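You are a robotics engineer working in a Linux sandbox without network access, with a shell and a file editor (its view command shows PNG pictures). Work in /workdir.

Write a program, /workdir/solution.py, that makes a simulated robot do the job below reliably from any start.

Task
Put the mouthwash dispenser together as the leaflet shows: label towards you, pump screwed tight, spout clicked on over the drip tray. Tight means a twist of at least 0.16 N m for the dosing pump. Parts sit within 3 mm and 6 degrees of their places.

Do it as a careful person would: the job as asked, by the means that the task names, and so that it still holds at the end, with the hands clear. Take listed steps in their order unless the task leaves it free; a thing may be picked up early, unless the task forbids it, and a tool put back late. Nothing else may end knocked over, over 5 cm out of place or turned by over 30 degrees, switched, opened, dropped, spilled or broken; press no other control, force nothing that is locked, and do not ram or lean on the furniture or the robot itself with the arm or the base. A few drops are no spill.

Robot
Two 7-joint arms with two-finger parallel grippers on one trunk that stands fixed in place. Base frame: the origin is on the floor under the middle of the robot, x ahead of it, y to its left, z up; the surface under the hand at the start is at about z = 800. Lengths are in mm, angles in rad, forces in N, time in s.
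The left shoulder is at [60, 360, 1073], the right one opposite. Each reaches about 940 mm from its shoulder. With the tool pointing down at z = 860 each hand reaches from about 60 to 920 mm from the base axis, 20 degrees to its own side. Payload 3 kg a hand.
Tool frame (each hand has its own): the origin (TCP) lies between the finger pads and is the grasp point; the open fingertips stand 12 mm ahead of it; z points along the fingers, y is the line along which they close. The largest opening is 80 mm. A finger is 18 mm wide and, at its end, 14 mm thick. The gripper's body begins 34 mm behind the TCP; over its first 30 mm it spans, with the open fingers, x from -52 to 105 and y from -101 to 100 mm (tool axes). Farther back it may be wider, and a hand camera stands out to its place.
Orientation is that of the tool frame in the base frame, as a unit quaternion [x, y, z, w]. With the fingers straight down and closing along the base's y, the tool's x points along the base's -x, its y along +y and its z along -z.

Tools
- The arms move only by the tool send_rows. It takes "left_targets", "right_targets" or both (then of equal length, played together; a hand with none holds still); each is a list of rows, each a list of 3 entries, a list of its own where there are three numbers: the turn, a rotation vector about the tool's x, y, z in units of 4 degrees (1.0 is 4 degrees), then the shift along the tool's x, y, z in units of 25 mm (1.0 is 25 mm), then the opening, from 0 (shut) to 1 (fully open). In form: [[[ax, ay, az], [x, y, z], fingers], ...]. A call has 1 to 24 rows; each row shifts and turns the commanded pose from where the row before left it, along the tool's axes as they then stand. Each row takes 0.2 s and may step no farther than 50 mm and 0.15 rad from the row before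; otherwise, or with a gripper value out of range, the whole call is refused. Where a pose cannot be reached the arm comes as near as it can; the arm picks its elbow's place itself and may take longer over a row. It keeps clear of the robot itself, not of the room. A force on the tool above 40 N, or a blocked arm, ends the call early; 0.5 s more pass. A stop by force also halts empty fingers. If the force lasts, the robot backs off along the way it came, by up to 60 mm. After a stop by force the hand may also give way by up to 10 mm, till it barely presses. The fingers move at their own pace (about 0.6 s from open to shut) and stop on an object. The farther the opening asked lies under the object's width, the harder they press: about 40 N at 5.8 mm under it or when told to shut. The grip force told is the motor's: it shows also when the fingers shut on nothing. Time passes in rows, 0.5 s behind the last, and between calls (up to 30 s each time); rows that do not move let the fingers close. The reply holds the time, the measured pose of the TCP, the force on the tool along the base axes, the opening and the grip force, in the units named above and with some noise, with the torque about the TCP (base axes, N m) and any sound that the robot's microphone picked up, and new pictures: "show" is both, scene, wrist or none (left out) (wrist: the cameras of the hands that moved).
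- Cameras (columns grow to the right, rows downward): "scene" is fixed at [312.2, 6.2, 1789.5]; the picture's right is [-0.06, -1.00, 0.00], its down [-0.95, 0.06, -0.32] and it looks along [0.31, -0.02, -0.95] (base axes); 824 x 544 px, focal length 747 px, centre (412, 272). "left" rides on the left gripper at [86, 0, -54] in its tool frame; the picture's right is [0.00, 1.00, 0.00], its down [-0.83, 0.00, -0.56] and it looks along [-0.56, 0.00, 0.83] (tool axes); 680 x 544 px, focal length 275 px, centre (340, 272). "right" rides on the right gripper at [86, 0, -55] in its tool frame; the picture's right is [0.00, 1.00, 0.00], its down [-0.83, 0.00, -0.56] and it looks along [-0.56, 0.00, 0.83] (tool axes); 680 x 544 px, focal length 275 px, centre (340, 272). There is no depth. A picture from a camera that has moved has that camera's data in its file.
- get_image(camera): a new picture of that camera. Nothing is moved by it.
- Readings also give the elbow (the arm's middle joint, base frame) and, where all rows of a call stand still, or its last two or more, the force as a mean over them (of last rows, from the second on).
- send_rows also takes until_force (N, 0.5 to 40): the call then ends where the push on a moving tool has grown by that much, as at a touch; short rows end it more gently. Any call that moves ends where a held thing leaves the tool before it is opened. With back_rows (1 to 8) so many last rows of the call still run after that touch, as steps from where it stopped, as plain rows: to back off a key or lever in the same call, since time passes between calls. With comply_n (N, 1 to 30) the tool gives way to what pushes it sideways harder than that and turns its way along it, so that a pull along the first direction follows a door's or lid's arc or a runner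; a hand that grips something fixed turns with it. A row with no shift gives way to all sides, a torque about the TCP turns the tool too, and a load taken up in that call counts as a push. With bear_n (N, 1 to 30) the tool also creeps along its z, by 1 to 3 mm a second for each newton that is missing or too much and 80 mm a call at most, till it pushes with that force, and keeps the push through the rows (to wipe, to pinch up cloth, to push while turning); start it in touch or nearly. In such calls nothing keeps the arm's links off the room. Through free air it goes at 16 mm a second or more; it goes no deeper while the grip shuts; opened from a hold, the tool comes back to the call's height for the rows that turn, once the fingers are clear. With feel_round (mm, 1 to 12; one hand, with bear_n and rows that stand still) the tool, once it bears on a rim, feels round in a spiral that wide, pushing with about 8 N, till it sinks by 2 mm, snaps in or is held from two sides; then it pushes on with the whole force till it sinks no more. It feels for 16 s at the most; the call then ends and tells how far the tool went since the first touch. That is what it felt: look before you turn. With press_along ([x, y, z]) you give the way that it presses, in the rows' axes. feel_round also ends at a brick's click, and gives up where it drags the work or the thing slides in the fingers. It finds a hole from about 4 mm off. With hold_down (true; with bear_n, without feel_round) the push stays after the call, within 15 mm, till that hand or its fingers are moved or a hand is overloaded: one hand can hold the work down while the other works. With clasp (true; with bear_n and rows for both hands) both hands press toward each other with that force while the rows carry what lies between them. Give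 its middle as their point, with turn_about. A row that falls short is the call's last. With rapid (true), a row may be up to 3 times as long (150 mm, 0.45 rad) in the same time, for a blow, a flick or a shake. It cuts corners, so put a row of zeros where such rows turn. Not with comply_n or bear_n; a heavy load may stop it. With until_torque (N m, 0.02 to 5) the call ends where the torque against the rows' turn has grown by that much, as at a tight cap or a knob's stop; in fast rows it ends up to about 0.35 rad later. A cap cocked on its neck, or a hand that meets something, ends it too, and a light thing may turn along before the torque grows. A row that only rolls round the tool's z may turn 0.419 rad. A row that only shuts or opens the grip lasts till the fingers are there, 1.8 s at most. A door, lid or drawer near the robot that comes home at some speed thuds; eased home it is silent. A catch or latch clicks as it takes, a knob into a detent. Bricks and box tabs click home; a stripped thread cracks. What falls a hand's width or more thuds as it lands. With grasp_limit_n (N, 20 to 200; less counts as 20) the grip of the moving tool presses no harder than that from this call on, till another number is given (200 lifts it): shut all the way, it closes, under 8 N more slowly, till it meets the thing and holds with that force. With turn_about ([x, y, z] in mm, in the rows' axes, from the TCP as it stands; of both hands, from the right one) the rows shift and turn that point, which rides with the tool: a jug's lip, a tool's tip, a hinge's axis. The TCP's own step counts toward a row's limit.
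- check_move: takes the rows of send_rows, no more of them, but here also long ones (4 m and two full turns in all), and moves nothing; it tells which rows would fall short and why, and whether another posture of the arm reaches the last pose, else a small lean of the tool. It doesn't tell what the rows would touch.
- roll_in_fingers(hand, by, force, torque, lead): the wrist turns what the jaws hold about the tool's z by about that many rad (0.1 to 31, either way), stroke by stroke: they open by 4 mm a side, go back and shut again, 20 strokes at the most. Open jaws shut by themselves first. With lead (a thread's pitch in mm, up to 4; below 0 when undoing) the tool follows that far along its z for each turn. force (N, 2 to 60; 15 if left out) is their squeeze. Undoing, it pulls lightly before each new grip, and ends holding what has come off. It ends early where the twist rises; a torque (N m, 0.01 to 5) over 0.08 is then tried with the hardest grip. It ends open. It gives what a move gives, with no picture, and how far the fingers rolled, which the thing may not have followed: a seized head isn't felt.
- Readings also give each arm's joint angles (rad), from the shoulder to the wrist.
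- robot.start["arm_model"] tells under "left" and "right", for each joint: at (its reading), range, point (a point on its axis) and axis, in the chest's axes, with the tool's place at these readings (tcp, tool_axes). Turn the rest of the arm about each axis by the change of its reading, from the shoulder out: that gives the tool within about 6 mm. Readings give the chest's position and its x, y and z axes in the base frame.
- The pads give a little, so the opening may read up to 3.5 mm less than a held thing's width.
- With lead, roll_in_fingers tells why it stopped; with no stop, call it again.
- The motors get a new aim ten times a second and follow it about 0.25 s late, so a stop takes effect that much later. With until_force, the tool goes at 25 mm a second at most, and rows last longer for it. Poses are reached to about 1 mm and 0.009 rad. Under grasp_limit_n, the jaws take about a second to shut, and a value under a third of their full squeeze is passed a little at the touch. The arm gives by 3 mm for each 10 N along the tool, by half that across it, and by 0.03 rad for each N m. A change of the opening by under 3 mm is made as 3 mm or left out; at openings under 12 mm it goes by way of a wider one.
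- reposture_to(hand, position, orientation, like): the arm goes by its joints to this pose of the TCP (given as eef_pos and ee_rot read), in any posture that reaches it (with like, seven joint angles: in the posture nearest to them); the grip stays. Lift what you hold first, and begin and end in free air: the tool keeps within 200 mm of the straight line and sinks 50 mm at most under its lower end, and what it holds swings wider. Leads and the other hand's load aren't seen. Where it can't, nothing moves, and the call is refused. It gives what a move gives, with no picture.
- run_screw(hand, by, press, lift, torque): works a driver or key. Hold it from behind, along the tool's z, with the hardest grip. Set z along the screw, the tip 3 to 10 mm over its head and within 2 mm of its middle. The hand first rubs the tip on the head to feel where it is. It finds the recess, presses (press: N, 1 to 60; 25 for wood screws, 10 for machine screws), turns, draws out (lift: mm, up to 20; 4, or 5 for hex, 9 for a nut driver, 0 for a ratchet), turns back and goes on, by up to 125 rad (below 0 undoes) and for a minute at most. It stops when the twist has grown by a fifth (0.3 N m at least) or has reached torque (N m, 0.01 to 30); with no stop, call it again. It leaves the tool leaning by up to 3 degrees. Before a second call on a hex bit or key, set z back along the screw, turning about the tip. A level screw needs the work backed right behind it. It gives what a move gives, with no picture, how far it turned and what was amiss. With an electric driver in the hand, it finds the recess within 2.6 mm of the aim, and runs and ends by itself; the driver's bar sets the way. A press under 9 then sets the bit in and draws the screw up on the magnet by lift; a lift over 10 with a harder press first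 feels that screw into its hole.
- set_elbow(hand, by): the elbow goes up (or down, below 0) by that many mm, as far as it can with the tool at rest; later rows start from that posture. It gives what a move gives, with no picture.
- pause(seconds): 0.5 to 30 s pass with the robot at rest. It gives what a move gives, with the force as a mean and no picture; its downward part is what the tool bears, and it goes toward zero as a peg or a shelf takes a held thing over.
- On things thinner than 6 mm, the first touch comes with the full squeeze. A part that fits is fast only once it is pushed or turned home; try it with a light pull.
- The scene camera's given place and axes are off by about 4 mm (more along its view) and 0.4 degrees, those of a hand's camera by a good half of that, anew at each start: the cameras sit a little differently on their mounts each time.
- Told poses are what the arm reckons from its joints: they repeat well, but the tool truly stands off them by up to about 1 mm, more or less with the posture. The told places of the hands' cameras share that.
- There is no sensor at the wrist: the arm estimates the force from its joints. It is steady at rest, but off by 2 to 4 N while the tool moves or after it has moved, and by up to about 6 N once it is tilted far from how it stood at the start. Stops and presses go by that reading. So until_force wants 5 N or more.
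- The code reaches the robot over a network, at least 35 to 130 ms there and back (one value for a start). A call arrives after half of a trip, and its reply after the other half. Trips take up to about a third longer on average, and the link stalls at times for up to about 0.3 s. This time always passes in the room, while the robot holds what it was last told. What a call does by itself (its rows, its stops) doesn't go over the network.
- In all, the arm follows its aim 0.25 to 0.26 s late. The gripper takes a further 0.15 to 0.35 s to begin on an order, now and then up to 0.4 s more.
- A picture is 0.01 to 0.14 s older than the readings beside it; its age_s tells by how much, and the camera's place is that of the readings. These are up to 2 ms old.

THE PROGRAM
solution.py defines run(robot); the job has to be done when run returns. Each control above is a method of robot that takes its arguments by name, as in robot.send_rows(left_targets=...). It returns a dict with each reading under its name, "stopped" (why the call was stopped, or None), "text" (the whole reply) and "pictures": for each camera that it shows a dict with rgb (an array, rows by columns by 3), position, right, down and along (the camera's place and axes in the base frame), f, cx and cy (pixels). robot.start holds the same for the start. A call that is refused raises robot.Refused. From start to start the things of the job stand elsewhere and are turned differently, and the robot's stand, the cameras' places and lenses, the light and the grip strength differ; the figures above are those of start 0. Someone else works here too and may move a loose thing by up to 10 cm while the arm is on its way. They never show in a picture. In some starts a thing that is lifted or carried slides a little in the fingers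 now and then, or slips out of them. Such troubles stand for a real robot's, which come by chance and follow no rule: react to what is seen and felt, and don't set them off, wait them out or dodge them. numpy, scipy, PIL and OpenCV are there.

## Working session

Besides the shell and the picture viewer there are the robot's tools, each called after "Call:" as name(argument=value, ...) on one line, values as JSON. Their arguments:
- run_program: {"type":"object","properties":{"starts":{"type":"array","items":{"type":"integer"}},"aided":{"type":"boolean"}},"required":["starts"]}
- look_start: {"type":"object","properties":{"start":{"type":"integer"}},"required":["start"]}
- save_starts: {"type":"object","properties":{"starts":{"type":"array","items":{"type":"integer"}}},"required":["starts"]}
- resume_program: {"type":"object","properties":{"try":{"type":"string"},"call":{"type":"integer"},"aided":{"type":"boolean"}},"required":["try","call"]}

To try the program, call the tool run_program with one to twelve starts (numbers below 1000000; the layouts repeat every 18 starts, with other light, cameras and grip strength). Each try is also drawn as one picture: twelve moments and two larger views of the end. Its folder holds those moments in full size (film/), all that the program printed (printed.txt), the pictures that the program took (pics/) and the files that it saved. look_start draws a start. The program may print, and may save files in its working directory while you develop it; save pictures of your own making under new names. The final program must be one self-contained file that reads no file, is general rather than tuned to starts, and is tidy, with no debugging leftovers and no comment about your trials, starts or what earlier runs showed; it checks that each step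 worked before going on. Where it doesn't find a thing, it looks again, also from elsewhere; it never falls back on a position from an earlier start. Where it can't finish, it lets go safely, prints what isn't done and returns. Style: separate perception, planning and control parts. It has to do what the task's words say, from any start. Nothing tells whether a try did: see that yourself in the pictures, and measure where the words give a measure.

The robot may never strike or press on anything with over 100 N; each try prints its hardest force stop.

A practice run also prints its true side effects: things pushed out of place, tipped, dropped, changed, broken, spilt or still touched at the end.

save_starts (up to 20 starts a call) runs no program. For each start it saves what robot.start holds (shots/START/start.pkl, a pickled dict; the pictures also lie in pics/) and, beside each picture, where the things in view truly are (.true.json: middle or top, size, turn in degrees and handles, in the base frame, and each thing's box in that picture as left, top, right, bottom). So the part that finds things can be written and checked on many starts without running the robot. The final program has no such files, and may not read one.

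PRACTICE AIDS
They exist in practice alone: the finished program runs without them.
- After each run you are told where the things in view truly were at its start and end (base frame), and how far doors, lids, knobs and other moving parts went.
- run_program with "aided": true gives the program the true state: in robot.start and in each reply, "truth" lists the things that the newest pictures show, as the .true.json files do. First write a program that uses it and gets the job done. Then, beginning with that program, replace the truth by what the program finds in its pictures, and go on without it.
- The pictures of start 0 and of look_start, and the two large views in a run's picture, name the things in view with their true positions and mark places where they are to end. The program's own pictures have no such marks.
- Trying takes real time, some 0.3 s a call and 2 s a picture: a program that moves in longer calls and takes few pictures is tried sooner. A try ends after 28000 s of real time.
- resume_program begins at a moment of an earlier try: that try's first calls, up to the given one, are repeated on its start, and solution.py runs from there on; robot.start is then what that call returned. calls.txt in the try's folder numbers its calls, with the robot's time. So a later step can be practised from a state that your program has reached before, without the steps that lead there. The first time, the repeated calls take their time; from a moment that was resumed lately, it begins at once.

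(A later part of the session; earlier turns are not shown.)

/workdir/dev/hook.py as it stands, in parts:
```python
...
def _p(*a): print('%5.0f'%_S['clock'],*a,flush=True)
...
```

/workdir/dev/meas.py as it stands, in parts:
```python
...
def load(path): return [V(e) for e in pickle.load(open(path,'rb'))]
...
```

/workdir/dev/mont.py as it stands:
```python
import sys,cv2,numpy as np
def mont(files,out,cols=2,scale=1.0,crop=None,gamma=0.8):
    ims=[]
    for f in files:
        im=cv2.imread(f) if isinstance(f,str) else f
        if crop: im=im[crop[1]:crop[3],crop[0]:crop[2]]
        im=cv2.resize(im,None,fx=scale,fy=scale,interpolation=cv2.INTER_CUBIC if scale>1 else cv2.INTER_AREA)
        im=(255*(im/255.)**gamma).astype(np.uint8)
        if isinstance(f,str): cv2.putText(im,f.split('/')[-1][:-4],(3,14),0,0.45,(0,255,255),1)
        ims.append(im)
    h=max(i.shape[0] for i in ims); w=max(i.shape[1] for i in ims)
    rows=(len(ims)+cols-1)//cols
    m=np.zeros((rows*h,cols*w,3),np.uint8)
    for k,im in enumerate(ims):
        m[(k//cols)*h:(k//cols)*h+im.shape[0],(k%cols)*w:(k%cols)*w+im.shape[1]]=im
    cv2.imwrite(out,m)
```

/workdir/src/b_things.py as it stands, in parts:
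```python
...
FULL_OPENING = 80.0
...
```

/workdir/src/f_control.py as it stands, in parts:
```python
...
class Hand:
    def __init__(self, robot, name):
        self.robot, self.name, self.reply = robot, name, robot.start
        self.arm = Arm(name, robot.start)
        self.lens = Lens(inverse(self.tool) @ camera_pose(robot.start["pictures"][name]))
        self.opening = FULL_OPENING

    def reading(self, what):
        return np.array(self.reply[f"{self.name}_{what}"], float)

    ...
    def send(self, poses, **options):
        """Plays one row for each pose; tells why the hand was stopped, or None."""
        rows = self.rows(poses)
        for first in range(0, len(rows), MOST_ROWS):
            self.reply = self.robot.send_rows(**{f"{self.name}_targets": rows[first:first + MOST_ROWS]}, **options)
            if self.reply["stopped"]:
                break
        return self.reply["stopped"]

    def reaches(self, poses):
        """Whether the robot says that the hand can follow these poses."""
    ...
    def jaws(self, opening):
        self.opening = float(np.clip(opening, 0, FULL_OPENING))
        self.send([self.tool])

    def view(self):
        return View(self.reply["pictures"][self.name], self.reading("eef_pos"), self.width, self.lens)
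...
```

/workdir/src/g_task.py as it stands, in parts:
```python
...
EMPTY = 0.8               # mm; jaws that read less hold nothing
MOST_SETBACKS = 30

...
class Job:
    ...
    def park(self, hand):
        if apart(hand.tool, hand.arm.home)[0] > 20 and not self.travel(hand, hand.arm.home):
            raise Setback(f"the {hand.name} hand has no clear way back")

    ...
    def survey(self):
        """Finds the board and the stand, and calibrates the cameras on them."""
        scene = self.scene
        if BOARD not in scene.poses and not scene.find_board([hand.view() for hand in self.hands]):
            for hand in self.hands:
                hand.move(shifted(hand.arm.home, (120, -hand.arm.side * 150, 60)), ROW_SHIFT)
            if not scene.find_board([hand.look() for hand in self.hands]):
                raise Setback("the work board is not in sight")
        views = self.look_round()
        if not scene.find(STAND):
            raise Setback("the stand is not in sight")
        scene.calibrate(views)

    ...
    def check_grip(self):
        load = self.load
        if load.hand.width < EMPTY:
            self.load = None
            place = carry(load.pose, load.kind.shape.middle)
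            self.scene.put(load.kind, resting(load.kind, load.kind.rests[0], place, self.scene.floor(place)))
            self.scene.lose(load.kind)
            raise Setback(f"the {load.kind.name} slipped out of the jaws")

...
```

```bash
cd /workdir && cat dev/hook.py dev/build.sh dev/d.py dev/lib.py; ls runs; cat runs/017_start3/printed.txt | head -150
```

```text
# ---- development hook ----
import pickle as _pk, time as _tm, functools as _ft
np.set_printoptions(precision=1,suppress=True,linewidth=200)
_TN={'tray':'drip tray','grate':'drip grate','bottle':'square mouthwash bottle','pump':'dosing pump','spout':'pump spout','stand':'dispenser stand'}
_S=dict(n=0,job=None,clock=0,log=[])
def _p(*a): print('%5.0f'%_S['clock'],*a,flush=True)
def _wrap(cls,name,after=None,before=None):
    f=getattr(cls,name)
    def g(self,*a,**k):
        if before: before(self,*a,**k)
        r=f(self,*a,**k)
        if after: after(self,r,*a,**k)
        return r
    setattr(cls,name,g)
def _sent(h,r,*a,**k):
    _S['clock']=h.reply['clock']
    if r or 'heard' in h.reply: _p('   stop:',r,h.reply.get('heard',''),h.tool[:3,3],'F',h.reading('ft_force'),'w',h.width)
_wrap(Hand,'send',_sent)
_wrap(Hand,'screw',lambda h,r,*a:_p('   screw',r,h.reply['stopped'],h.reply.get('fingers rolled'),h.tool[:3,3],h.reply.get('heard','')))
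_wrap(Hand,'jaws',lambda h,r,o:_p('   jaws %.0f -> %.1f'%(o,h.width)))
_wrap(Hand,'reaches',lambda h,r,p:r or _p('   not reachable',p[-1][:3,3]))
def _tool(T): return '%s head %.0f lean %.0f'%(T[:3,3],heading(T)/DEG,np.arccos(min(1,-T[2,2]))/DEG)
_look0=Job.look
def _look(job,hand):
    try: return _look0(job,hand)
    finally:
        sc=job.scene; v=hand.view(); _S['n']+=1; poses={k:T for k,T in sc.poses.items() if k is not BOARD}
        if job.load: poses[job.load.kind]=v.tool@job.load.in_jaws
        truth={t['name']:t for t in hand.reply.get('truth') or []}; out=[]
        im=np.ascontiguousarray((255*(v.rgb[...,::-1]/255.)**.7).astype(np.uint8))
        for k,T in poses.items():
            cov=[(j.shape,U) for j,U in poses.items() if j is not k]+[(HOLDER,sc.board)]
            for q in v.edges(k.shape,T,cov).pixels: cv2.circle(im,(int(q[0]*16),int(q[1]*16)),8,(255,0,255) if k in sc.missing else (0,0,255),-1,cv2.LINE_AA,4)
            if np.linalg.norm(carry(T,k.shape.middle)-v.camera[:3,3])<220:
                a=agreement(k,T,[v],cov); t=truth.get(_TN[k.name])
                if a is not None: out.append('%s%s %.2f%s'%(k.name,'?'*(k in sc.missing),a,' %s'%(carry(T,k.shape.middle)-t['centre']) if t else ''))
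        cv2.putText(im,str(_S['n']),(5,20),0,.7,(0,255,255),2); cv2.imwrite('dbg%03d.jpg'%_S['n'],im)
        _S['log'].append(dict(n=_S['n'],hand=hand.name,tcp=hand.reading('eef_pos'),width=hand.width,told=hand.lens.told,mount=hand.lens.mount,pic=hand.reply['pictures'][hand.name],poses={k.name:T for k,T in poses.items()},board=sc.board,truth=truth,load=job.load and job.load.kind.name))
        if out or STAND in sc.poses: _p('  look',_S['n'],hand.name[0],_tool(hand.tool),'|',', '.join(out))
Job.look=_look
_wrap(Job,'take',None,lambda j,k:_p('TAKE',k.name))
_wrap(Job,'seat',None,lambda j,g:_p('SEAT',j.load.kind.name))
_wrap(Job,'set_down',None,lambda j,g:_p('SET DOWN',j.load.kind.name,g[:3,3]))
_wrap(Job,'tighten',None,lambda j:_p('TIGHTEN'))
_wrap(Scene,'find',lambda s,r,k:_p('  find',k.name,r,'%s tilt %.0f'%(carry(s.poses[k],k.shape.middle),tilt_of(s.poses[k])/DEG) if r else ''))
_wrap(Scene,'off_seat',lambda s,r,k,T:r[0]<8 and _p('   off seat %s %.1f %.1f %.1f'%(k.name,r[0],r[1],r[2]/DEG)))
_run0=run
def run(robot):
    try: _run0(robot)
    finally: _pk.dump(_S['log'],open('log.pkl','wb'))
#!/bin/bash
cd /workdir; if [ "$1" = final ]; then cat src/*.py > solution.py; else cat src/*.py dev/hook.py > solution.py; fi; python -c "import solution" && python -m pyflakes solution.py 2>/dev/null | head
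import sys,cv2,numpy as np,glob
run=sorted(glob.glob('/workdir/runs/*'+sys.argv[1]))[-1]; cols=int(sys.argv[2]); sc=float(sys.argv[3])
ims=[cv2.resize(cv2.imread(f'{run}/dbg{int(n):03d}.jpg')[:470],None,fx=sc,fy=sc,interpolation=cv2.INTER_AREA if sc<1 else cv2.INTER_CUBIC) for n in sys.argv[4:]]
while len(ims)%cols: ims.append(np.zeros_like(ims[0]))
cv2.imwrite('/workdir/v/a.png',np.vstack([np.hstack(ims[i:i+cols]) for i in range(0,len(ims),cols)]))
import sys,glob,pickle,time,os
sys.path.insert(0,'/workdir/dev')
for _f in sorted(glob.glob('/workdir/src/[a-z]_*.py')): exec(compile(open(_f).read(),_f,'exec'))
from mont import mont
np.set_printoptions(precision=1,suppress=True,linewidth=200)
LAY=pickle.load(open('/workdir/dev/layouts.pkl','rb'))
TN={'tray':'drip tray','grate':'drip grate','bottle':'square mouthwash bottle','pump':'dosing pump','spout':'pump spout','stand':'dispenser stand','board':'grey work board'}
def start_views(s):
    d=pickle.load(open(f'/workdir/shots/{s}/start.pkl','rb')); out=[]
    for h in ('left','right'):
        tool=pose(d[h+'_eef_pos'],Rotation.from_quat(d[h+'_ee_rot']).as_matrix())
        out.append(View(d['pictures'][h],tool[:3,3],80,Lens(inverse(tool)@camera_pose(d['pictures'][h]))))
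    return out
def draw(v,pairs,size=500,pad=15,covers=(),text='',full=False):
    uv=np.vstack([v.edges(sh,T,covers).pixels for sh,T in pairs]); H,W=v.rgb.shape[:2]
    if len(uv)==0 or full: lo,hi=np.array([0,0]),np.array([W,H])
    else: lo=np.clip(uv.min(0)-pad,0,(W-20,H-20)).astype(int); hi=np.clip(uv.max(0)+pad,lo+10,(W,H)).astype(int)
    scale=size/max(hi-lo)
    im=cv2.resize(np.ascontiguousarray(v.rgb[lo[1]:hi[1],lo[0]:hi[0],::-1]),None,fx=scale,fy=scale,interpolation=cv2.INTER_CUBIC)
    im=(255*(im/255.)**.7).astype(np.uint8).copy()
    for q in (uv-lo+.5)*scale-.5:
        cv2.circle(im,(int(q[0]*16),int(q[1]*16)),12,(0,0,255),-1,cv2.LINE_AA,4)
    cv2.putText(im,text,(3,14),0,.45,(0,255,255),1)
    return im
def load_survey(folder):
    log=pickle.load(open(folder+'/log.pkl','rb')); lenses={}; views=[]
    for e in log:
        lenses.setdefault(e['hand'],Lens(e['told']))
        views.append(View(e['pic'],e['tcp'],e['width'],lenses[e['hand']]))
    return views,lenses
SURVEYS=sorted(glob.glob('/workdir/runs/01[456]_start*'),key=lambda f:int(f.split('start')[1])%18)
def err(kind,T,s):
    t=LAY[s%18][TN[kind.name]]; d=carry(T,kind.shape.middle)-t['centre']
    if kind is PUMP: yaw=np.arctan2(-T[1,2],-T[0,2])
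    elif kind is SPOUT: yaw=np.arctan2(T[1,0],T[0,0])
    else: yaw=yaw_of(T)-np.pi/2
    return d,wrap(yaw/DEG-t['yaw'],90 if kind.symmetry==4 else 360),tilt_of(T)/DEG-t['tilt']
002_start2
003_start5
005_start5
006_start5
007_start5
008_start5
009_start5
010_start5
011_start5
012_start5
013_start5
014_start12
014_start16
015_start36
015_start37
015_start38
015_start39
015_start40
015_start41
015_start42
015_start43
016_start44
016_start45
016_start46
016_start47
016_start49
016_start50
016_start51
016_start53
017_start3
   40   find stand True [706.   91.2 826.4] tilt 1
   40   find bottle True [797.3 183.9 863.7] tilt 0
   40   find tray True [593.5 338.8 814.2] tilt 13
   40   find spout True [797.  311.6 819.8] tilt 7
   40   find grate True [619.  139.6 817.5] tilt 2
   40   find pump True [620.4  -4.  819.9] tilt 80
   40 TAKE tray
   72   look 9 l [576.5 341.2 890.7] head -49 lean 13 | tray 0.55 [ 0.6  2.7 -1.9]
   75   look 10 l [586.4 340.7 854. ] head -50 lean 12 | tray 0.49 [ 0.6  2.7 -1.1]
   82    jaws 0 -> 55.5
   84   look 11 l [591.7 339.5 844.1] head -51 lean 13 | tray 0.44 [-0.3  1.2  0.9]
   90 SET DOWN tray [525.7 -17.8 798.8]
   91   look 12 l [525.9 -14.6 830.3] head -120 lean 4 | pump 0.24 [ 0.4  2.  -2.1], tray 0.60 [ 0.8 -1.4 -0.6]
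   94    stop: stopped in row 5 (left hand): the force on the tool changed by as much as was asked; the commanded pose now lies on the row's line, as far along as the tool got  [526.8 -13.1 818.7] F [-0.3 -1.   0.2] w 55.5
   95    jaws 66 -> 65.5
   98   find pump True [621.9  -6.4 822. ] tilt 80
   98   look 13 l [528.9 -11.4 878.5] head -119 lean 3 | stand 0.14 [ 1.3  1.6 -1.4], pump 0.77 [ 1.9 -0.4 -0. ], tray 0.74 [ 0.9 -1.1 -1.5]
   98 TAKE tray
  103   look 14 l [525.9 -17.5 888.6] head 150 lean 1 | stand 0.48 [ 1.3  1.6 -1.4], pump 0.23 [ 2.  -0.4 -0.1], tray 0.43 [ 0.3 -1.9 -1.9]
  106   look 15 l [526.4 -18.7 848. ] head 150 lean 2 | grate 0.18 [ 0.7  2.2 -1. ], pump 0.23 [ 2.  -0.4 -0.1], tray 0.40 [ 0.1 -1.9 -0.4]
  113    jaws 0 -> 55.3
  115   look 16 l [526.9 -19.5 836.8] head 150 lean 4 | pump 0.16 [ 2.  -0.4 -0.1], tray 0.43 [-3.9  1.2 -2.3]
  118    stop: stopped in row 4 (left hand): the held thing left the tool; the commanded pose is now the measured one  [529.9 -22.  906.3] F [ 0.5  0.1 -0.1] w 37.4
Setback: the left hand was stopped: stopped in row 4 (left hand): the held thing left the tool; the commanded pose is now the measured one.
  126 SEAT tray
  127   look 17 l [694.3  55.9 860.7] head -1 lean 3 | stand 0.43 [ 1.3  1.6 -1.4], grate 0.37 [ 0.7  2.2 -1. ], pump 0.15 [ 2.  -0.4 -0.1], tray? 0.00 [174.6  76.3   7.8]
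Setback: the tray slipped out of the jaws.
  130   look 18 l [732.3  55.3 985.4] head 0 lean 10 | 
  135   look 19 l [706.4  87.5 985.8] head 80 lean 10 | 
  135   find tray True [523.6 -19.1 810.4] tilt 3
  135 TAKE tray
  146   look 20 r [527.3 -17.7 888.5] head 150 lean 3 | stand 0.25 [-2.   0.3 -0.3], pump 0.77 [ 0.5 -1.9 -0. ], tray 0.40 [-3.1  0.9 -1.6]
  148   look 21 r [524.6 -18.3 848.8] head 150 lean 3 | pump 0.73 [ 0.5 -1.5 -0.4], tray 0.43 [-1.6  0.2 -2. ]
  156    jaws 0 -> 55.3
  158   look 22 r [524.2 -19.6 835.9] head 150 lean 2 | pump 0.74 [ 0.6 -1.5 -0.5], tray 0.44 [-0.3 -0.9 -0.9]
  162 SEAT tray
  163   look 23 r [698.6  57.1 862.9] head 90 lean 2 | stand 0.77 [-0.5 -0.5 -0.3], grate 0.33 [-0.1  3.3 -1.3], pump 0.74 [-0.9  0.1 -0.9], tray 0.53 [-0.4  1.  -1.1]
  168   look 24 r [700.   56.1 862.7] head 90 lean 2 | stand 0.69 [-0.5 -0.3 -0.3], grate 0.31 [-0.1  3.3 -1.3], pump 0.71 [-1.   0.3 -1. ], tray 0.53 [-1.1  0.8 -1.2]
  173    off seat tray 0.8 -0.7 0.5
  174    jaws 65 -> 65.4
  177   look 25 r [701.3  58.4 904.1] head 90 lean 2 | stand 0.81 [-0.5  0.  -0.5], pump 0.74 [-0.7  0.1 -0.7], tray 0.54 [-1.2  0.3 -1.6]
  177    off seat tray 0.5 -1.0 1.1
  177 TAKE grate
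  188   look 26 l [619.4 117.4 897.9] head 178 lean 2 | stand 0.45 [-0.3  0.4 -0.9], grate 0.67 [-0.1  3.3 -1.2], pump 0.43 [-0.7  0.1 -0.7], tray 0.56 [-1.   0.6 -2.1]
  192   look 27 l [618.3 119.1 858.3] head 178 lean 1 | stand 0.42 [-0.3  0.4 -0.9], grate 0.76 [-0.2  0.  -0.9], pump 0.36 [-0.7  0.1 -0.7], tray 0.55 [-1.1  0.6 -2.1]
  200    jaws 0 -> 2.3
  202   look 28 l [617.  116.7 847.3] head 179 lean 1 | stand 0.45 [0.1 0.1 0.2], pump 0.59 [ 0.  -0.5  0.2], tray 0.49 [-0.9  0.6 -1.7], grate 0.80 [-2.3  0.5 -2. ]
  208 SEAT grate
  208   look 29 l [722.6  55.9 874.2] head -91 lean 2 | stand 0.56 [-0.   0.4  0.1], bottle 0.35 [ 0.5  2.5 -1. ], pump 0.70 [ 2.   1.5 -0.8], tray 0.35 [-0.8 -0.1 -1.8], grate 0.79 [ 0.3 -2.1 -2.5]
  212   look 30 l [720.8  54.6 875.1] head -94 lean 2 | stand 0.59 [-0.3  0.5  0.1], bottle 0.37 [ 0.5  2.5 -1. ], pump 0.68 [ 1.8  1.4 -0.8], tray 0.40 [ 1.8 -0.  -0.6], grate 0.80 [-0.7 -1.6 -2.6]
  217   look 31 l [723.8  55.2 876.2] head -91 lean 2 | stand 0.46 [-0.3  0.5  0.1], bottle 0.38 [ 0.5  2.5 -1. ], pump 0.67 [ 1.7  1.5 -0.7], tray 0.44 [ 1.8  0.2 -0.2], grate 0.80 [-0.7 -1.9 -1.5]
  222    stop: stopped in row 7 (left hand): the force on the tool changed by as much as was asked; the commanded pose now lies on the row's line, as far along as the tool got  [724.1  55.3 865.6] F [-1.   0.7  0.9] w 2.3
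  222    off seat grate 0.3 5.2 0.3
Setback: the grate didn't go in.
  225 SEAT grate
  225   look 32 l [724.3  55.4 876.3] head -91 lean 3 | stand 0.59 [-0.2  0.5  0.1], bottle 0.37 [ 0.5  2.5 -1. ], pump 0.68 [ 1.8  1.4 -0.7], tray 0.44 [ 1.9  0.1 -0.4], grate 0.80 [-0.4 -1.8 -2.1]
  231    stop: stopped in row 7 (left hand): the force on the tool changed by as much as was asked; the commanded pose now lies on the row's line, as far along as the tool got  [723.1  54.3 859.9] F [0.  1.3 1.1] w 2.3
  231    off seat grate 1.7 -0.3 0.6
  232    jaws 12 -> 12.3
  234   look 33 l [725.3  51.9 919.2] head -91 lean 2 | stand 0.61 [0.1 0.6 0.1], bottle 0.41 [ 0.5  2.5 -1. ], tray 0.50 [ 1.9  1.  -0.3], grate 0.58 [-0.1 -1.4  0.6]
  234    off seat grate 2.4 0.9 1.5
Setback: the grate doesn't sit right.
  234 TAKE grate
  245   look 34 r [719.6  53.1 929. ] head 90 lean 1 | stand 0.77 [-0.1  0.4 -0.6], pump 0.75 [0.3 0.1 0.6], tray 0.31 [ 1.7  0.6 -0.9], grate 0.86 [-0.2  0.2 -0.6]
  248   look 35 r [721.5  55.7 888.1] head 89 lean 0 | stand 0.72 [-0.2  0.4 -0.7], pump 0.73 [0.1 0.  0.1], tray 0.35 [ 1.7  0.7 -0.8], grate 0.85 [-0.4  0.2 -0.5]
  256    jaws 0 -> 2.3
  256    off seat grate 1.7 0.7 0.7
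  258   look 36 r [721.9  55.  874.2] head 89 lean 1 | stand 0.70 [-0.2  0.4 -0.7], pump 0.71 [-0.6  0.5 -1. ], tray 0.36 [ 2.6 -0.4 -0.8], grate 0.87 [-1.3  0.8 -1.4]
  260 SEAT grate
  260   look 37 r [725.5  53.6 875.1] head 90 lean 0 | stand 0.73 [-0.2 -0.2 -0.5], pump 0.73 [-1.1  0.7 -1.5], tray 0.55 [ 0.8 -0.4 -0.3], grate 0.87 [-0.7  0.1 -1.2]
  265   look 38 r [723.5  53.7 875.1] head 90 lean 1 | stand 0.72 [-0.3 -0.2 -0.5], pump 0.63 [-0.5  0.3 -0.9], tray 0.56 [ 0.7 -0.9  0.3], grate 0.87 [-0.9 -0.3 -0.7]
  271    off seat grate 0.5 -0.4 0.4
  272    jaws 12 -> 12.3
  275   look 39 r [723.4  54.3 916.6] head 90 lean 1 | stand 0.80 [-0.1  0.2 -0.6], pump 0.75 [-0.5  0.3 -0.9], tray 0.47 [-0.2  0.4 -0.4], grate 0.87 [ 0.1 -1.4  1.3]
  275    off seat grate 0.9 1.7 0.7
  275 TAKE bottle
  285   look 40 l [794.2 185.1 961.5] head -40 lean 1 | bottle 0.73 [ 1.1  2.  -0.2]
  289   look 41 l [796.1 185.7 922.1] head -41 lean 1 | stand 0.78 [ 0.7  2.3 -0.4], bottle 0.70 [ 2.1  0.9 -2.2], spout 0.75 [1.4 0.7 2.6]
  298    jaws 0 -> 51.5
  300   look 42 l [797.  184.4 907.2] head -40 lean 0 | stand 0.80 [ 0.7  2.4 -0.2], spout 0.82 [ 2.   2.2 -0.5], grate 0.81 [ 0.9 -1.6  1.4], bottle 0.72 [ 3.2 -1.4 -2.7]
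  309 SEAT bottle
  309   look 43 l [705.6 129.7 944.7] head -180 lean 4 | stand 0.58 [-0.   2.6 -0.9], tray 0.25 [ 0.1  1.3 -1.8], grate 0.83 [ 1.3 -2.   1.1], bottle 0.72 [-1.8 -1.9 -2.1]
  312   look 44 l [701.2 129.8 949.7] head -178 lean 1 | stand 0.59 [-0.2  2.6 -1.3], tray 0.27 [ 0.1  1.3 -1.8], grate 0.85 [ 1.1 -2.   1. ], bottle 0.71 [-1.6 -1.6 -2.2]
  318    stop: stopped in row 8 (left hand): the force on the tool changed by as much as was asked; the commanded pose now lies on the row's line, as far along as the tool got  [701.3 127.7 934.8] F [ 1.  -0.6  1.7] w 51.1
  318    off seat bottle 2.6 24.7 0.4
Setback: the bottle didn't go in.
  320 SEAT bottle
  321   look 45 l [700.7 130.  948.8] head -178 lean 1 | stand 0.58 [-0.5  2.7 -1.4], tray 0.24 [ 0.1  1.3 -1.8], grate 0.86 [ 0.9 -1.9  1. ], bottle 0.70 [-1.5 -2.1 -1.9]
  326    stop: stopped in row 7 (left hand): the force on the tool changed by as much as was asked; the commanded pose now lies on the row's line, as far along as the tool got  [699.8 129.9 936.7] F [1.5 1.2 2.1] w 51.1
  326    off seat bottle 0.5 26.8 0.3
Setback: the bottle didn't go in.
  329 SEAT bottle
  329   look 46 l [701.  130.6 949. ] head -178 lean 0 | stand 0.60 [-0.3  2.6 -1.7], tray 0.26 [ 0.1  1.3 -1.8], grate 0.86 [ 1.  -1.8  0.8], bottle 0.71 [-1.5 -2.  -2.9]
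  334    stop: stopped in row 6 (left hand): the force on the tool changed by as much as was asked; the commanded pose now lies on the row's line, as far along as the tool got  [701.1 129.7 937.3] F [1.3 0.2 0.9] w 51.1
  334    off seat bottle 0.5 27.5 0.4
Setback: the bottle didn't go in.
  337 SEAT bottle
  337   look 47 l [699.9 130.  949.1] head -178 lean 1 | stand 0.59 [-0.4  2.6 -1.7], tray 0.25 [ 0.1  1.3 -1.8], grate 0.87 [ 1.  -1.9  0.9], bottle 0.71 [-1.8 -1.6 -2.2]
  342   look 48 l [700.7 129.9 948.6] head -179 lean 2 | stand 0.58 [-0.4  2.5 -1.7], tray 0.23 [ 0.1  1.3 -1.8], grate 0.85 [ 0.9 -2.1  0.9], bottle 0.71 [-1.7 -1.5 -1.7]
  347    stop: stopped in row 6 (left hand): the force on the tool changed by as much as was asked; the commanded pose now lies on the row's line, as far along as the tool got  [701.  129.9 937.1] F [ 1.1 -0.7  1.7] w 51.1
  347    off seat bottle 0.3 27.9 0.5
Setback: the bottle didn't go in.
  349 SEAT bottle
  350   look 49 l [701.  129.6 948.1] head -179 lean 2 | stand 0.62 [-0.5  2.7 -1.6], tray 0.23 [ 0.1  1.3 -1.8], grate 0.86 [ 0.7 -1.9  0.9], bottle 0.71 [-1.3 -1.8 -2.2]
  355    stop: stopped in row 6 (left hand): the force on the tool changed by as much as was asked; the commanded pose now lies on the row's line, as far along as the tool got  [701.4 129.9 937.2] F [0.1 0.6 2. ] w 51.1
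  355    off seat bottle 0.6 27.9 0.3
Setback: the bottle didn't go in.
  357 SEAT bottle
  358   look 50 l [700.2 130.4 948.1] head -179 lean 1 | stand 0.63 [-0.5  2.4 -1.8], tray 0.24 [ 0.1  1.3 -1.8], grate 0.86 [ 0.7 -2.1  0.8], bottle 0.70 [-1.8 -2.2 -2. ]
  363    stop: stopped in row 5 (left hand): the force on the tool changed by as much as was asked; the commanded pose now lies on the row's line, as far along as the tool got  [700.3 130.3 937.3] F [0.6 1.4 2. ] w 51.1
  363    off seat bottle 0.6 28.4 0.4
Setback: the bottle didn't go in.
  365 SEAT bottle
  366   look 51 l [701.2 129.7 948.1] head -179 lean 2 | stand 0.62 [-0.3  2.7 -1.6], tray 0.25 [ 0.1  1.3 -1.8], grate 0.86 [ 0.8 -2.1  0.7], bottle 0.70 [-2.  -1.5 -2.2]
  371    stop: stopped in row 7 (left hand): the force on the tool changed by as much as was asked; the commanded pose now lies on the row's line, as far along as the tool got  [700.9 128.9 936.6] F [ 1.1 -2.2  2.4] w 51.1
  371    off seat bottle 1.4 27.3 0.4
Setback: the bottle didn't go in.
  374 SEAT bottle
  374   look 52 l [701.4 129.9 948.7] head -179 lean 2 | stand 0.61 [-0.3  2.4 -1.7], tray 0.24 [ 0.1  1.3 -1.8], grate 0.87 [ 1.  -2.1  0.9], bottle 0.70 [-1.8 -1.6 -1.5]
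  379    stop: stopped in row 6 (left hand): the force on the tool changed by as much as was asked; the commanded pose now lies on the row's line, as far along as the tool got  [701.2 129.8 937.2] F [0.3 0.2 0.7] w 51.1
  379    off seat bottle 0.5 28.1 0.5
Setback: the bottle didn't go in.
  382 SEAT bottle
  382   look 53 l [700.9 130.  947.9] head -179 lean 2 | stand 0.64 [-0.7  2.5 -2.1], tray 0.24 [ 0.1  1.3 -1.8], grate 0.87 [ 0.8 -1.9  0.9], bottle 0.70 [-1.3 -1.5 -1.3]
  387    stop: stopped in row 5 (left hand): the force on the tool changed by as much as was asked; the commanded pose now lies on the row's line, as far along as the tool got  [700.3 129.7 936.9] F [-1.5  0.3 -0.9] w 51.1
  387    off seat bottle 0.1 28.2 0.7
Setback: the bottle didn't go in.
  390 SEAT bottle
  390   look 54 l [700.6 130.  947.5] head -179 lean 2 | stand 0.61 [-0.5  2.  -2.3], tray 0.24 [ 0.1  1.3 -1.8], grate 0.86 [ 1.1 -2.3  0.9], bottle 0.71 [-1.6 -2.5 -1.7]
  396    stop: stopped in row 7 (left hand): the force on the tool changed by as much as was asked; the commanded pose now lies on the row's line, as far along as the tool got  [701.  128.3 935.3] F [ 0.  -1.2 -0.3] w 51.1
  396    off seat bottle 1.6 26.9 0.8
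Setback: the bottle didn't go in.
  398 SEAT bottle
  399   look 55 l [701.1 129.4 947.1] head -179 lean 2 | stand 0.62 [-0.5  2.3 -2.5], tray 0.25 [ 0.1  1.3 -1.8], grate 0.86 [ 1.2 -2.   1. ], bottle 0.70 [-1.1 -1.9 -2.1]
  404    stop: stopped in row 5 (left hand): the force on the tool changed by as much as was asked; the commanded pose now lies on the row's line, as far along as the tool got  [700.4 130.1 937.6] F [ 0.7 -0.1  0.8] w 51.1
  404    off seat bottle 0.5 29.4 0.4
Setback: the bottle didn't go in.
  406 SEAT bottle
  406   look 56 l [701.  129.2 947.7] head -179 lean 1 | stand 0.59 [-0.7  2.5 -2.4], tray 0.26 [ 0.1  1.3 -1.8], grate 0.86 [ 0.8 -2.   0.9], bottle 0.70 [-2.  -2.1 -1.5]
  411    stop: stopped in row 5 (left hand): the force on the tool changed by as much as was asked; the commanded pose now lies on the row's line, as far along as the tool got  [700.7 130.3 937.2] F [ 0.  -0.3  2. ] w 51.1
  411    off seat bottle 0.6 28.8 0.4
Setback: the bottle didn't go in.
  414 SEAT bottle
  414   look 57 l [700.4 129.5 947.1] head -179 lean 1 | stand 0.66 [-0.6  2.4 -2.5], tray 0.25 [ 0.1  1.3 -1.8], grate 0.87 [ 0.8 -2.1  0.7], bottle 0.70 [-1.6 -2.  -2.1]
  420    stop: stopped in row 7 (left hand): the force on the tool changed by as much as was asked; the commanded pose now lies on the row's line, as far along as the tool got  [701.  127.8 935. ] F [ 0.9 -1.6  0.6] w 51.1
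  420    off seat bottle 2.3 26.8 0.6
Setback: the bottle didn't go in.
  422 SEAT bottle
  423   look 58 l [700.7 129.8 947.8] head -179 lean 1 | stand 0.64 [-0.5  2.7 -2.5], tray 0.36 [-1.4 -2.  -3.4], grate 0.83 [ 1.5 -1.5  1.3], bottle 0.71 [-1.4 -1.6 -1.4]
  428    stop: stopped in row 5 (left hand): the force on the tool changed by as much as was asked; the commanded pose now lies on the row's line, as far along as the tool got  [700.4 129.9 937.3] F [1.3 0.  2.4] w 51.1
```

View /workdir/start0/pics/000_scene.png

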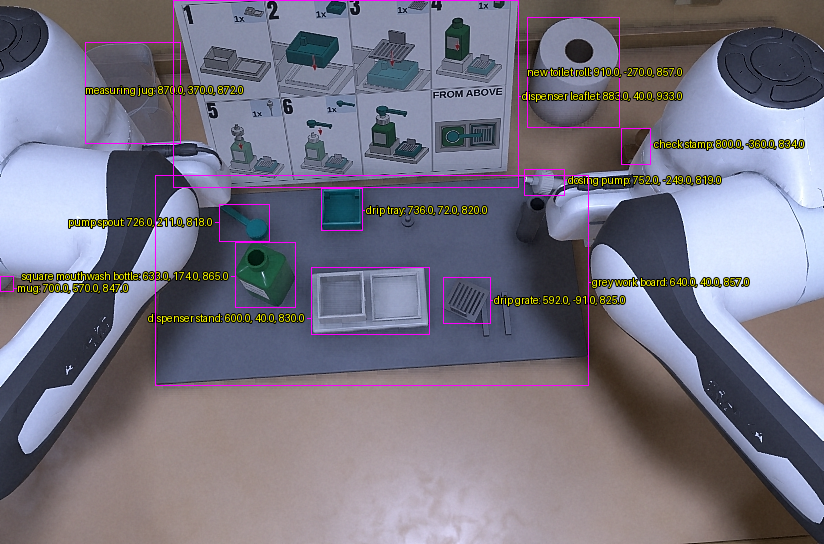

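```bash
cd /workdir && python - <<'E'
import re
p='src/f_control.py'; s=open(p).read()
s=s.replace("""        self.opening = FULL_OPENING

    def reading""","""        self.opening = FULL_OPENING
        self.emptied = False  # whether what the jaws held has left them

    def reading""")
s=s.replace("""            if self.reply["stopped"]:
                break
        return self.reply["stopped"]
""","""            if self.reply["stopped"]:
                self.emptied |= "left the tool" in self.reply["stopped"]
                break
        return self.reply["stopped"]
""")
s=s.replace("""        self.opening = float(np.clip(opening, 0, FULL_OPENING))
        self.send([self.tool])
""","""        self.opening = float(np.clip(opening, 0, FULL_OPENING))
        self.send([self.tool])
        self.emptied = False
""")
open(p,'w').write(s)
p='src/g_task.py'; s=open(p).read()
s=s.replace("        if load.hand.width < EMPTY:\n            self.load = None","        if load.hand.emptied or load.hand.width < EMPTY:\n            self.load = None")
s=s.replace("""        for hand in self.hands:
            self.park(hand)


def run""","""        for hand in self.hands:
            try:
                self.park(hand)
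            except Setback as setback:
                print(f"Setback: {setback}.")


def run""")
s=s.replace("MOST_SETBACKS = 30","MOST_SETBACKS = 8")
open(p,'w').write(s)
E
cat >> dev/hook.py <<'E'
_plan0=Job.plan
def _plan(job,kind,holds):
    r=_plan0(job,kind,holds)
    _p('   plan',kind.name,len(holds),'holds;',', '.join('%s%s %.1f(%.1f)'%(o.hold.arm.hand[0],'S' if o.seating else 'p',o.cost,o.hold.cost) for o in r[:4]))
    return r
Job.plan=_plan
E
sed -i "s/_p('   stop:',r,/_p('   stop:',(r or '').split(': ')[-1][:45],/" dev/hook.py
dev/build.sh
```

```text
(no output)
```

Call:
run_program(starts=[5,3], aided=true)

```text
start 5: the program ran to its end; ended at 411 s after 251 calls; force stops 0; side effects: none; picture: runs/018_start5/film.png
truly, at the start (base frame, mm): drip tray middle [571.0, 136.0, 820.0], turned 108.0 degrees; drip grate middle [681.0, 79.0, 820.0], turned 65.0 degrees; square mouthwash bottle middle [739.0, 165.0, 865.0], turned 75.0 degrees; dosing pump middle [671.0, -174.0, 822.0], turned 177.0 degrees; pump spout middle [561.0, -151.0, 812.0], turned -60.0 degrees; dispenser stand middle [650.0, -60.0, 830.0], turned -90.0 degrees; grey work board middle [690.0, -60.0, 857.0], turned -90.0 degrees; mug middle [750.0, 470.0, 847.0], turned 0.0 degrees
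truly, at the end (base frame, mm): drip tray middle [476.0, -170.0, 811.0], turned 91.0 degrees; square mouthwash bottle middle [739.0, 165.0, 865.0], turned 75.0 degrees; dosing pump middle [671.0, -174.0, 822.0], turned 177.0 degrees; pump spout middle [561.0, -151.0, 812.0], turned -60.0 degrees; cleaning check card middle [680.0, -540.0, 800.0], turned -88.0 degrees
| spout 0.74 [-0.4 -0.3  0.6], tray 0.53 [-1.1 -0.2 -1.4]
  340   look 55 l [ 475.6 -170.2  848.2] head -180 lean 1 | spout 0.79 [-0.4 -0.3  0.6], tray 0.45 [-1.3 -0.1 -1.3]
  348    jaws 0 -> 55.2
  350   look 56 l [ 475.7 -170.2  836.2] head -179 lean 1 | spout 0.76 [-0.4 -0.3  0.6], tray 0.42 [-1.3 -0.4  0.1]
  350    plan tray 1 holds; lp 9.6(0.0), lp 9.6(0.0), lp 9.6(0.0)
  353 SET DOWN tray [ 475.2 -170.2  799.2]
  354   look 57 l [ 474.2 -169.4  831.8] head -179 lean 1 | spout 0.78 [-0.4 -0.3  0.6], tray 0.39 [-0.7 -0.6 -0.3]
  358    stop: the force on the tool changed by as much as w  [ 474.2 -170.3  818.4] F [-1.3  1.6  2.8] w 55.2
  359    jaws 65 -> 65.2
  361   look 58 l [ 472.9 -169.1  878.2] head -179 lean 1 | spout 0.70 [-0.4 -0.3  0.6], tray 0.51 [-1.7 -0.1 -1.3]
  361 TAKE tray
  361    plan tray 102 holds; lS 0.6(0.0), lS 0.6(0.0), rS 0.6(0.0), rS 0.6(0.0)
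  365   look 59 l [ 475.3 -171.9  888.7] head -180 lean 1 | spout 0.75 [-0.4 -0.3  0.6], tray 0.50 [-1.7 -0.1 -1.5]
  368   look 60 l [ 475.  -170.4  848.4] head -179 lean 1 | spout 0.75 [-0.4 -0.3  0.6], tray 0.41 [-1.6 -0.2 -1.4]
  376    jaws 0 -> 55.2
  378   look 61 l [ 473.8 -169.7  836.9] head -180 lean 0 | spout 0.76 [-0.4 -0.3  0.6], tray 0.40 [-1.3  0.2 -0.5]
  378    plan tray 1 holds; lS 1.2(0.0)
  381    stop: the held thing left the tool; the commanded p  [ 481.7 -167.4  905.4] F [-1.3  0.8  0.5] w 34.9
Setback: the left hand was stopped: stopped in row 5 (left hand): the held thing left the tool; the commanded pose is now the measured one.
Setback: the tray slipped out of the jaws.
  389   look 62 l [ 515.3 -167.8  976.8] head 0 lean 10 | 
  394   look 63 l [ 508.5 -110.5  967.7] head 65 lean 20 | 
  394   find tray True [ 476.8 -170.2  805.6] tilt 166
  394 TAKE tray
  394    plan tray 0 holds; 
Setback: the hand can't get at the tray.
  394 TAKE tray
  394    plan tray 0 holds; 
Setback: the hand can't get at the tray.
  394 TAKE tray
  394    plan tray 0 holds; 
Setback: the hand can't get at the tray.
  394 TAKE tray
  394    plan tray 0 holds; 
Setback: the hand can't get at the tray.
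  394 TAKE tray
  394    plan tray 0 holds; 
Setback: the hand can't get at the tray.
  394 TAKE tray
  394    plan tray 0 holds; 
Setback: the hand can't get at the tray.
Not done: the tray is not in its place; the grate is not in its place; the bottle is not in its place; the pump is not in its place; the spout is not in its place; the pump is not tight; the spout is not clicked on.

start 3: the program ran to its end; ended at 433 s after 207 calls; force stops 0; side effects: gd pump is still touched; picture: runs/018_start3/film.png
truly, at the start (base frame, mm): drip tray middle [594.0, 336.0, 818.0], turned -140.0 degrees; drip grate middle [618.0, 137.0, 820.0], turned 178.0 degrees; square mouthwash bottle middle [795.0, 184.0, 865.0], turned 49.0 degrees; dosing pump middle [620.0, -6.0, 822.0], turned -96.0 degrees; pump spout middle [797.0, 311.0, 818.0], turned 41.0 degrees; dispenser stand middle [700.0, 90.0, 830.0], turned -90.0 degrees; mug middle [800.0, 620.0, 847.0], turned 0.0 degrees; grey work board middle [740.0, 90.0, 857.0], turned -90.0 degrees; check stamp middle [900.0, -310.0, 834.0], turned -90.0 degrees; cleaning check card middle [730.0, -390.0, 800.0], turned -88.0 degrees
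truly, at the end (base frame, mm): drip tray middle [700.0, 54.0, 834.0], turned -1.0 degrees; drip grate middle [701.0, 54.0, 849.0], turned -91.0 degrees; square mouthwash bottle middle [700.0, 127.0, 879.0], turned -90.0 degrees; dosing pump middle [365.0, 412.0, 1076.0], turned 166.0 degrees; pump spout middle [797.0, 311.0, 818.0], turned 41.0 degrees
truly, parts that move: glass cleaner spray trigger turns from 0 (shut) to 20 (open) degrees: -0 at the start, -0 to -0 on the way, -0 at the end; bathroom cleaner spray trigger turns from 0 (shut) to 20 (open) degrees: -0 at the start, -0 to -0 on the way, -0 at the end
0.6]
  334   look 41 l [702.8 126.7 946.3] head 180 lean 1 | stand 0.77 [-0.2 -0.   0.9], tray 0.51 [-0.1 -0.1 -0.3], grate 0.87 [0.4 0.2 1.4], bottle 0.78 [-1.7 -0.6  0.6]
  343    stop: the force on the tool changed by as much as w  [702.4 125.5 907.2] F [1.1 0.5 1.9] w 51.1
  343    off seat bottle 0.6 0.1 0.5
  344    jaws 61 -> 61.2
  346   look 42 l [703.9 125.5 966.6] head 180 lean 2 | stand 0.81 [0.  0.  0.8], tray 0.49 [ 0.3  0.3 -0.1], grate 0.88 [0.1 0.2 1.3], bottle 0.75 [-1.3 -0.5 -1.5]
  346    off seat bottle 1.3 -2.8 0.6
  346 TAKE pump
  346    plan pump 81 holds; lS 6.7(3.2), lS 6.7(3.2), lS 6.7(3.2), rS 6.7(3.2)
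  361   look 43 l [612.5  56.1 899.4] head 80 lean 23 | stand 0.69 [-0.1  0.1  0.4], pump 0.72 [-0.   0.  -0.1], tray 0.52 [ 0.3  0.4 -0.1], grate 0.82 [-0.2  0.1  1. ], bottle 0.26 [-1.3 -0.5 -1.5]
  365   look 44 l [618.2  41.7 861.5] head 80 lean 23 | stand 0.74 [-0.1  0.3  0.5], pump 0.73 [0.3 0.5 0.2], tray 0.44 [0.4 1.  0.5], grate 0.74 [-0.2  0.1  1.2]
  373    jaws 0 -> 34.6
  375   look 45 l [619.4  37.4 852.3] head 80 lean 23 | stand 0.74 [-0.1  0.3  0.5], tray 0.42 [0.3 0.9 0.3], grate 0.76 [-0.9  0.1  1.4], pump 0.81 [-0.4  0.1  0.9]
  375    plan pump 1 holds; lS 3.6(0.0), lS 3.6(0.0), lS 3.6(0.0)
  385 SEAT pump
  386   look 46 l [ 697.4  131.8 1047.1] head -72 lean 61 | bottle 0.69 [0.3 0.9 0.3], pump 0.76 [0.4 0.6 0.3]
  390   look 47 l [ 699.2  133.5 1050. ] head -72 lean 60 | bottle 0.71 [0.1 1.7 0.8], pump 0.77 [0.4 0.4 0.3]
  398   look 48 l [699.5 133.6 986.8] head -72 lean 60 | stand 0.76 [-0.1  0.3  0.5], tray 0.70 [0.3 0.9 0.3], bottle 0.65 [-0.1  2.2  1.1], pump 0.75 [0.3 1.  0.9]
  405    stop: the force on the tool changed by as much as w  [698.8 133.9 946.9] F [-1.1  1.6 -0.3] w 34.6
  405    off seat pump 0.3 6.4 0.1
Setback: the pump didn't go in.
  408    plan pump 1 holds; lS 3.5(0.0), lS 3.5(0.0), lS 3.5(0.0)
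  410 SEAT pump
  410   look 49 l [ 698.5  134.  1050.7] head -71 lean 60 | bottle 0.72 [-0.1  2.2  1. ], pump 0.76 [ 0.4 -0.2  1. ]
  418   look 50 l [697.8 134.6 986. ] head -71 lean 60 | stand 0.65 [-0.1  0.3  0.5], tray 0.63 [0.3 0.9 0.3], bottle 0.64 [-0.2  2.3  1. ], pump 0.74 [-0.2  1.   0.2]
  425    stop: the force on the tool changed by as much as w  [698.2 133.3 946.3] F [-2.9  1.7 -1.9] w 34.6
  425    off seat pump 1.0 6.0 0.2
Setback: the pump didn't go in.
Not done: the pump is not in its place; the spout is not in its place; the pump is not tight; the spout is not clicked on.
```

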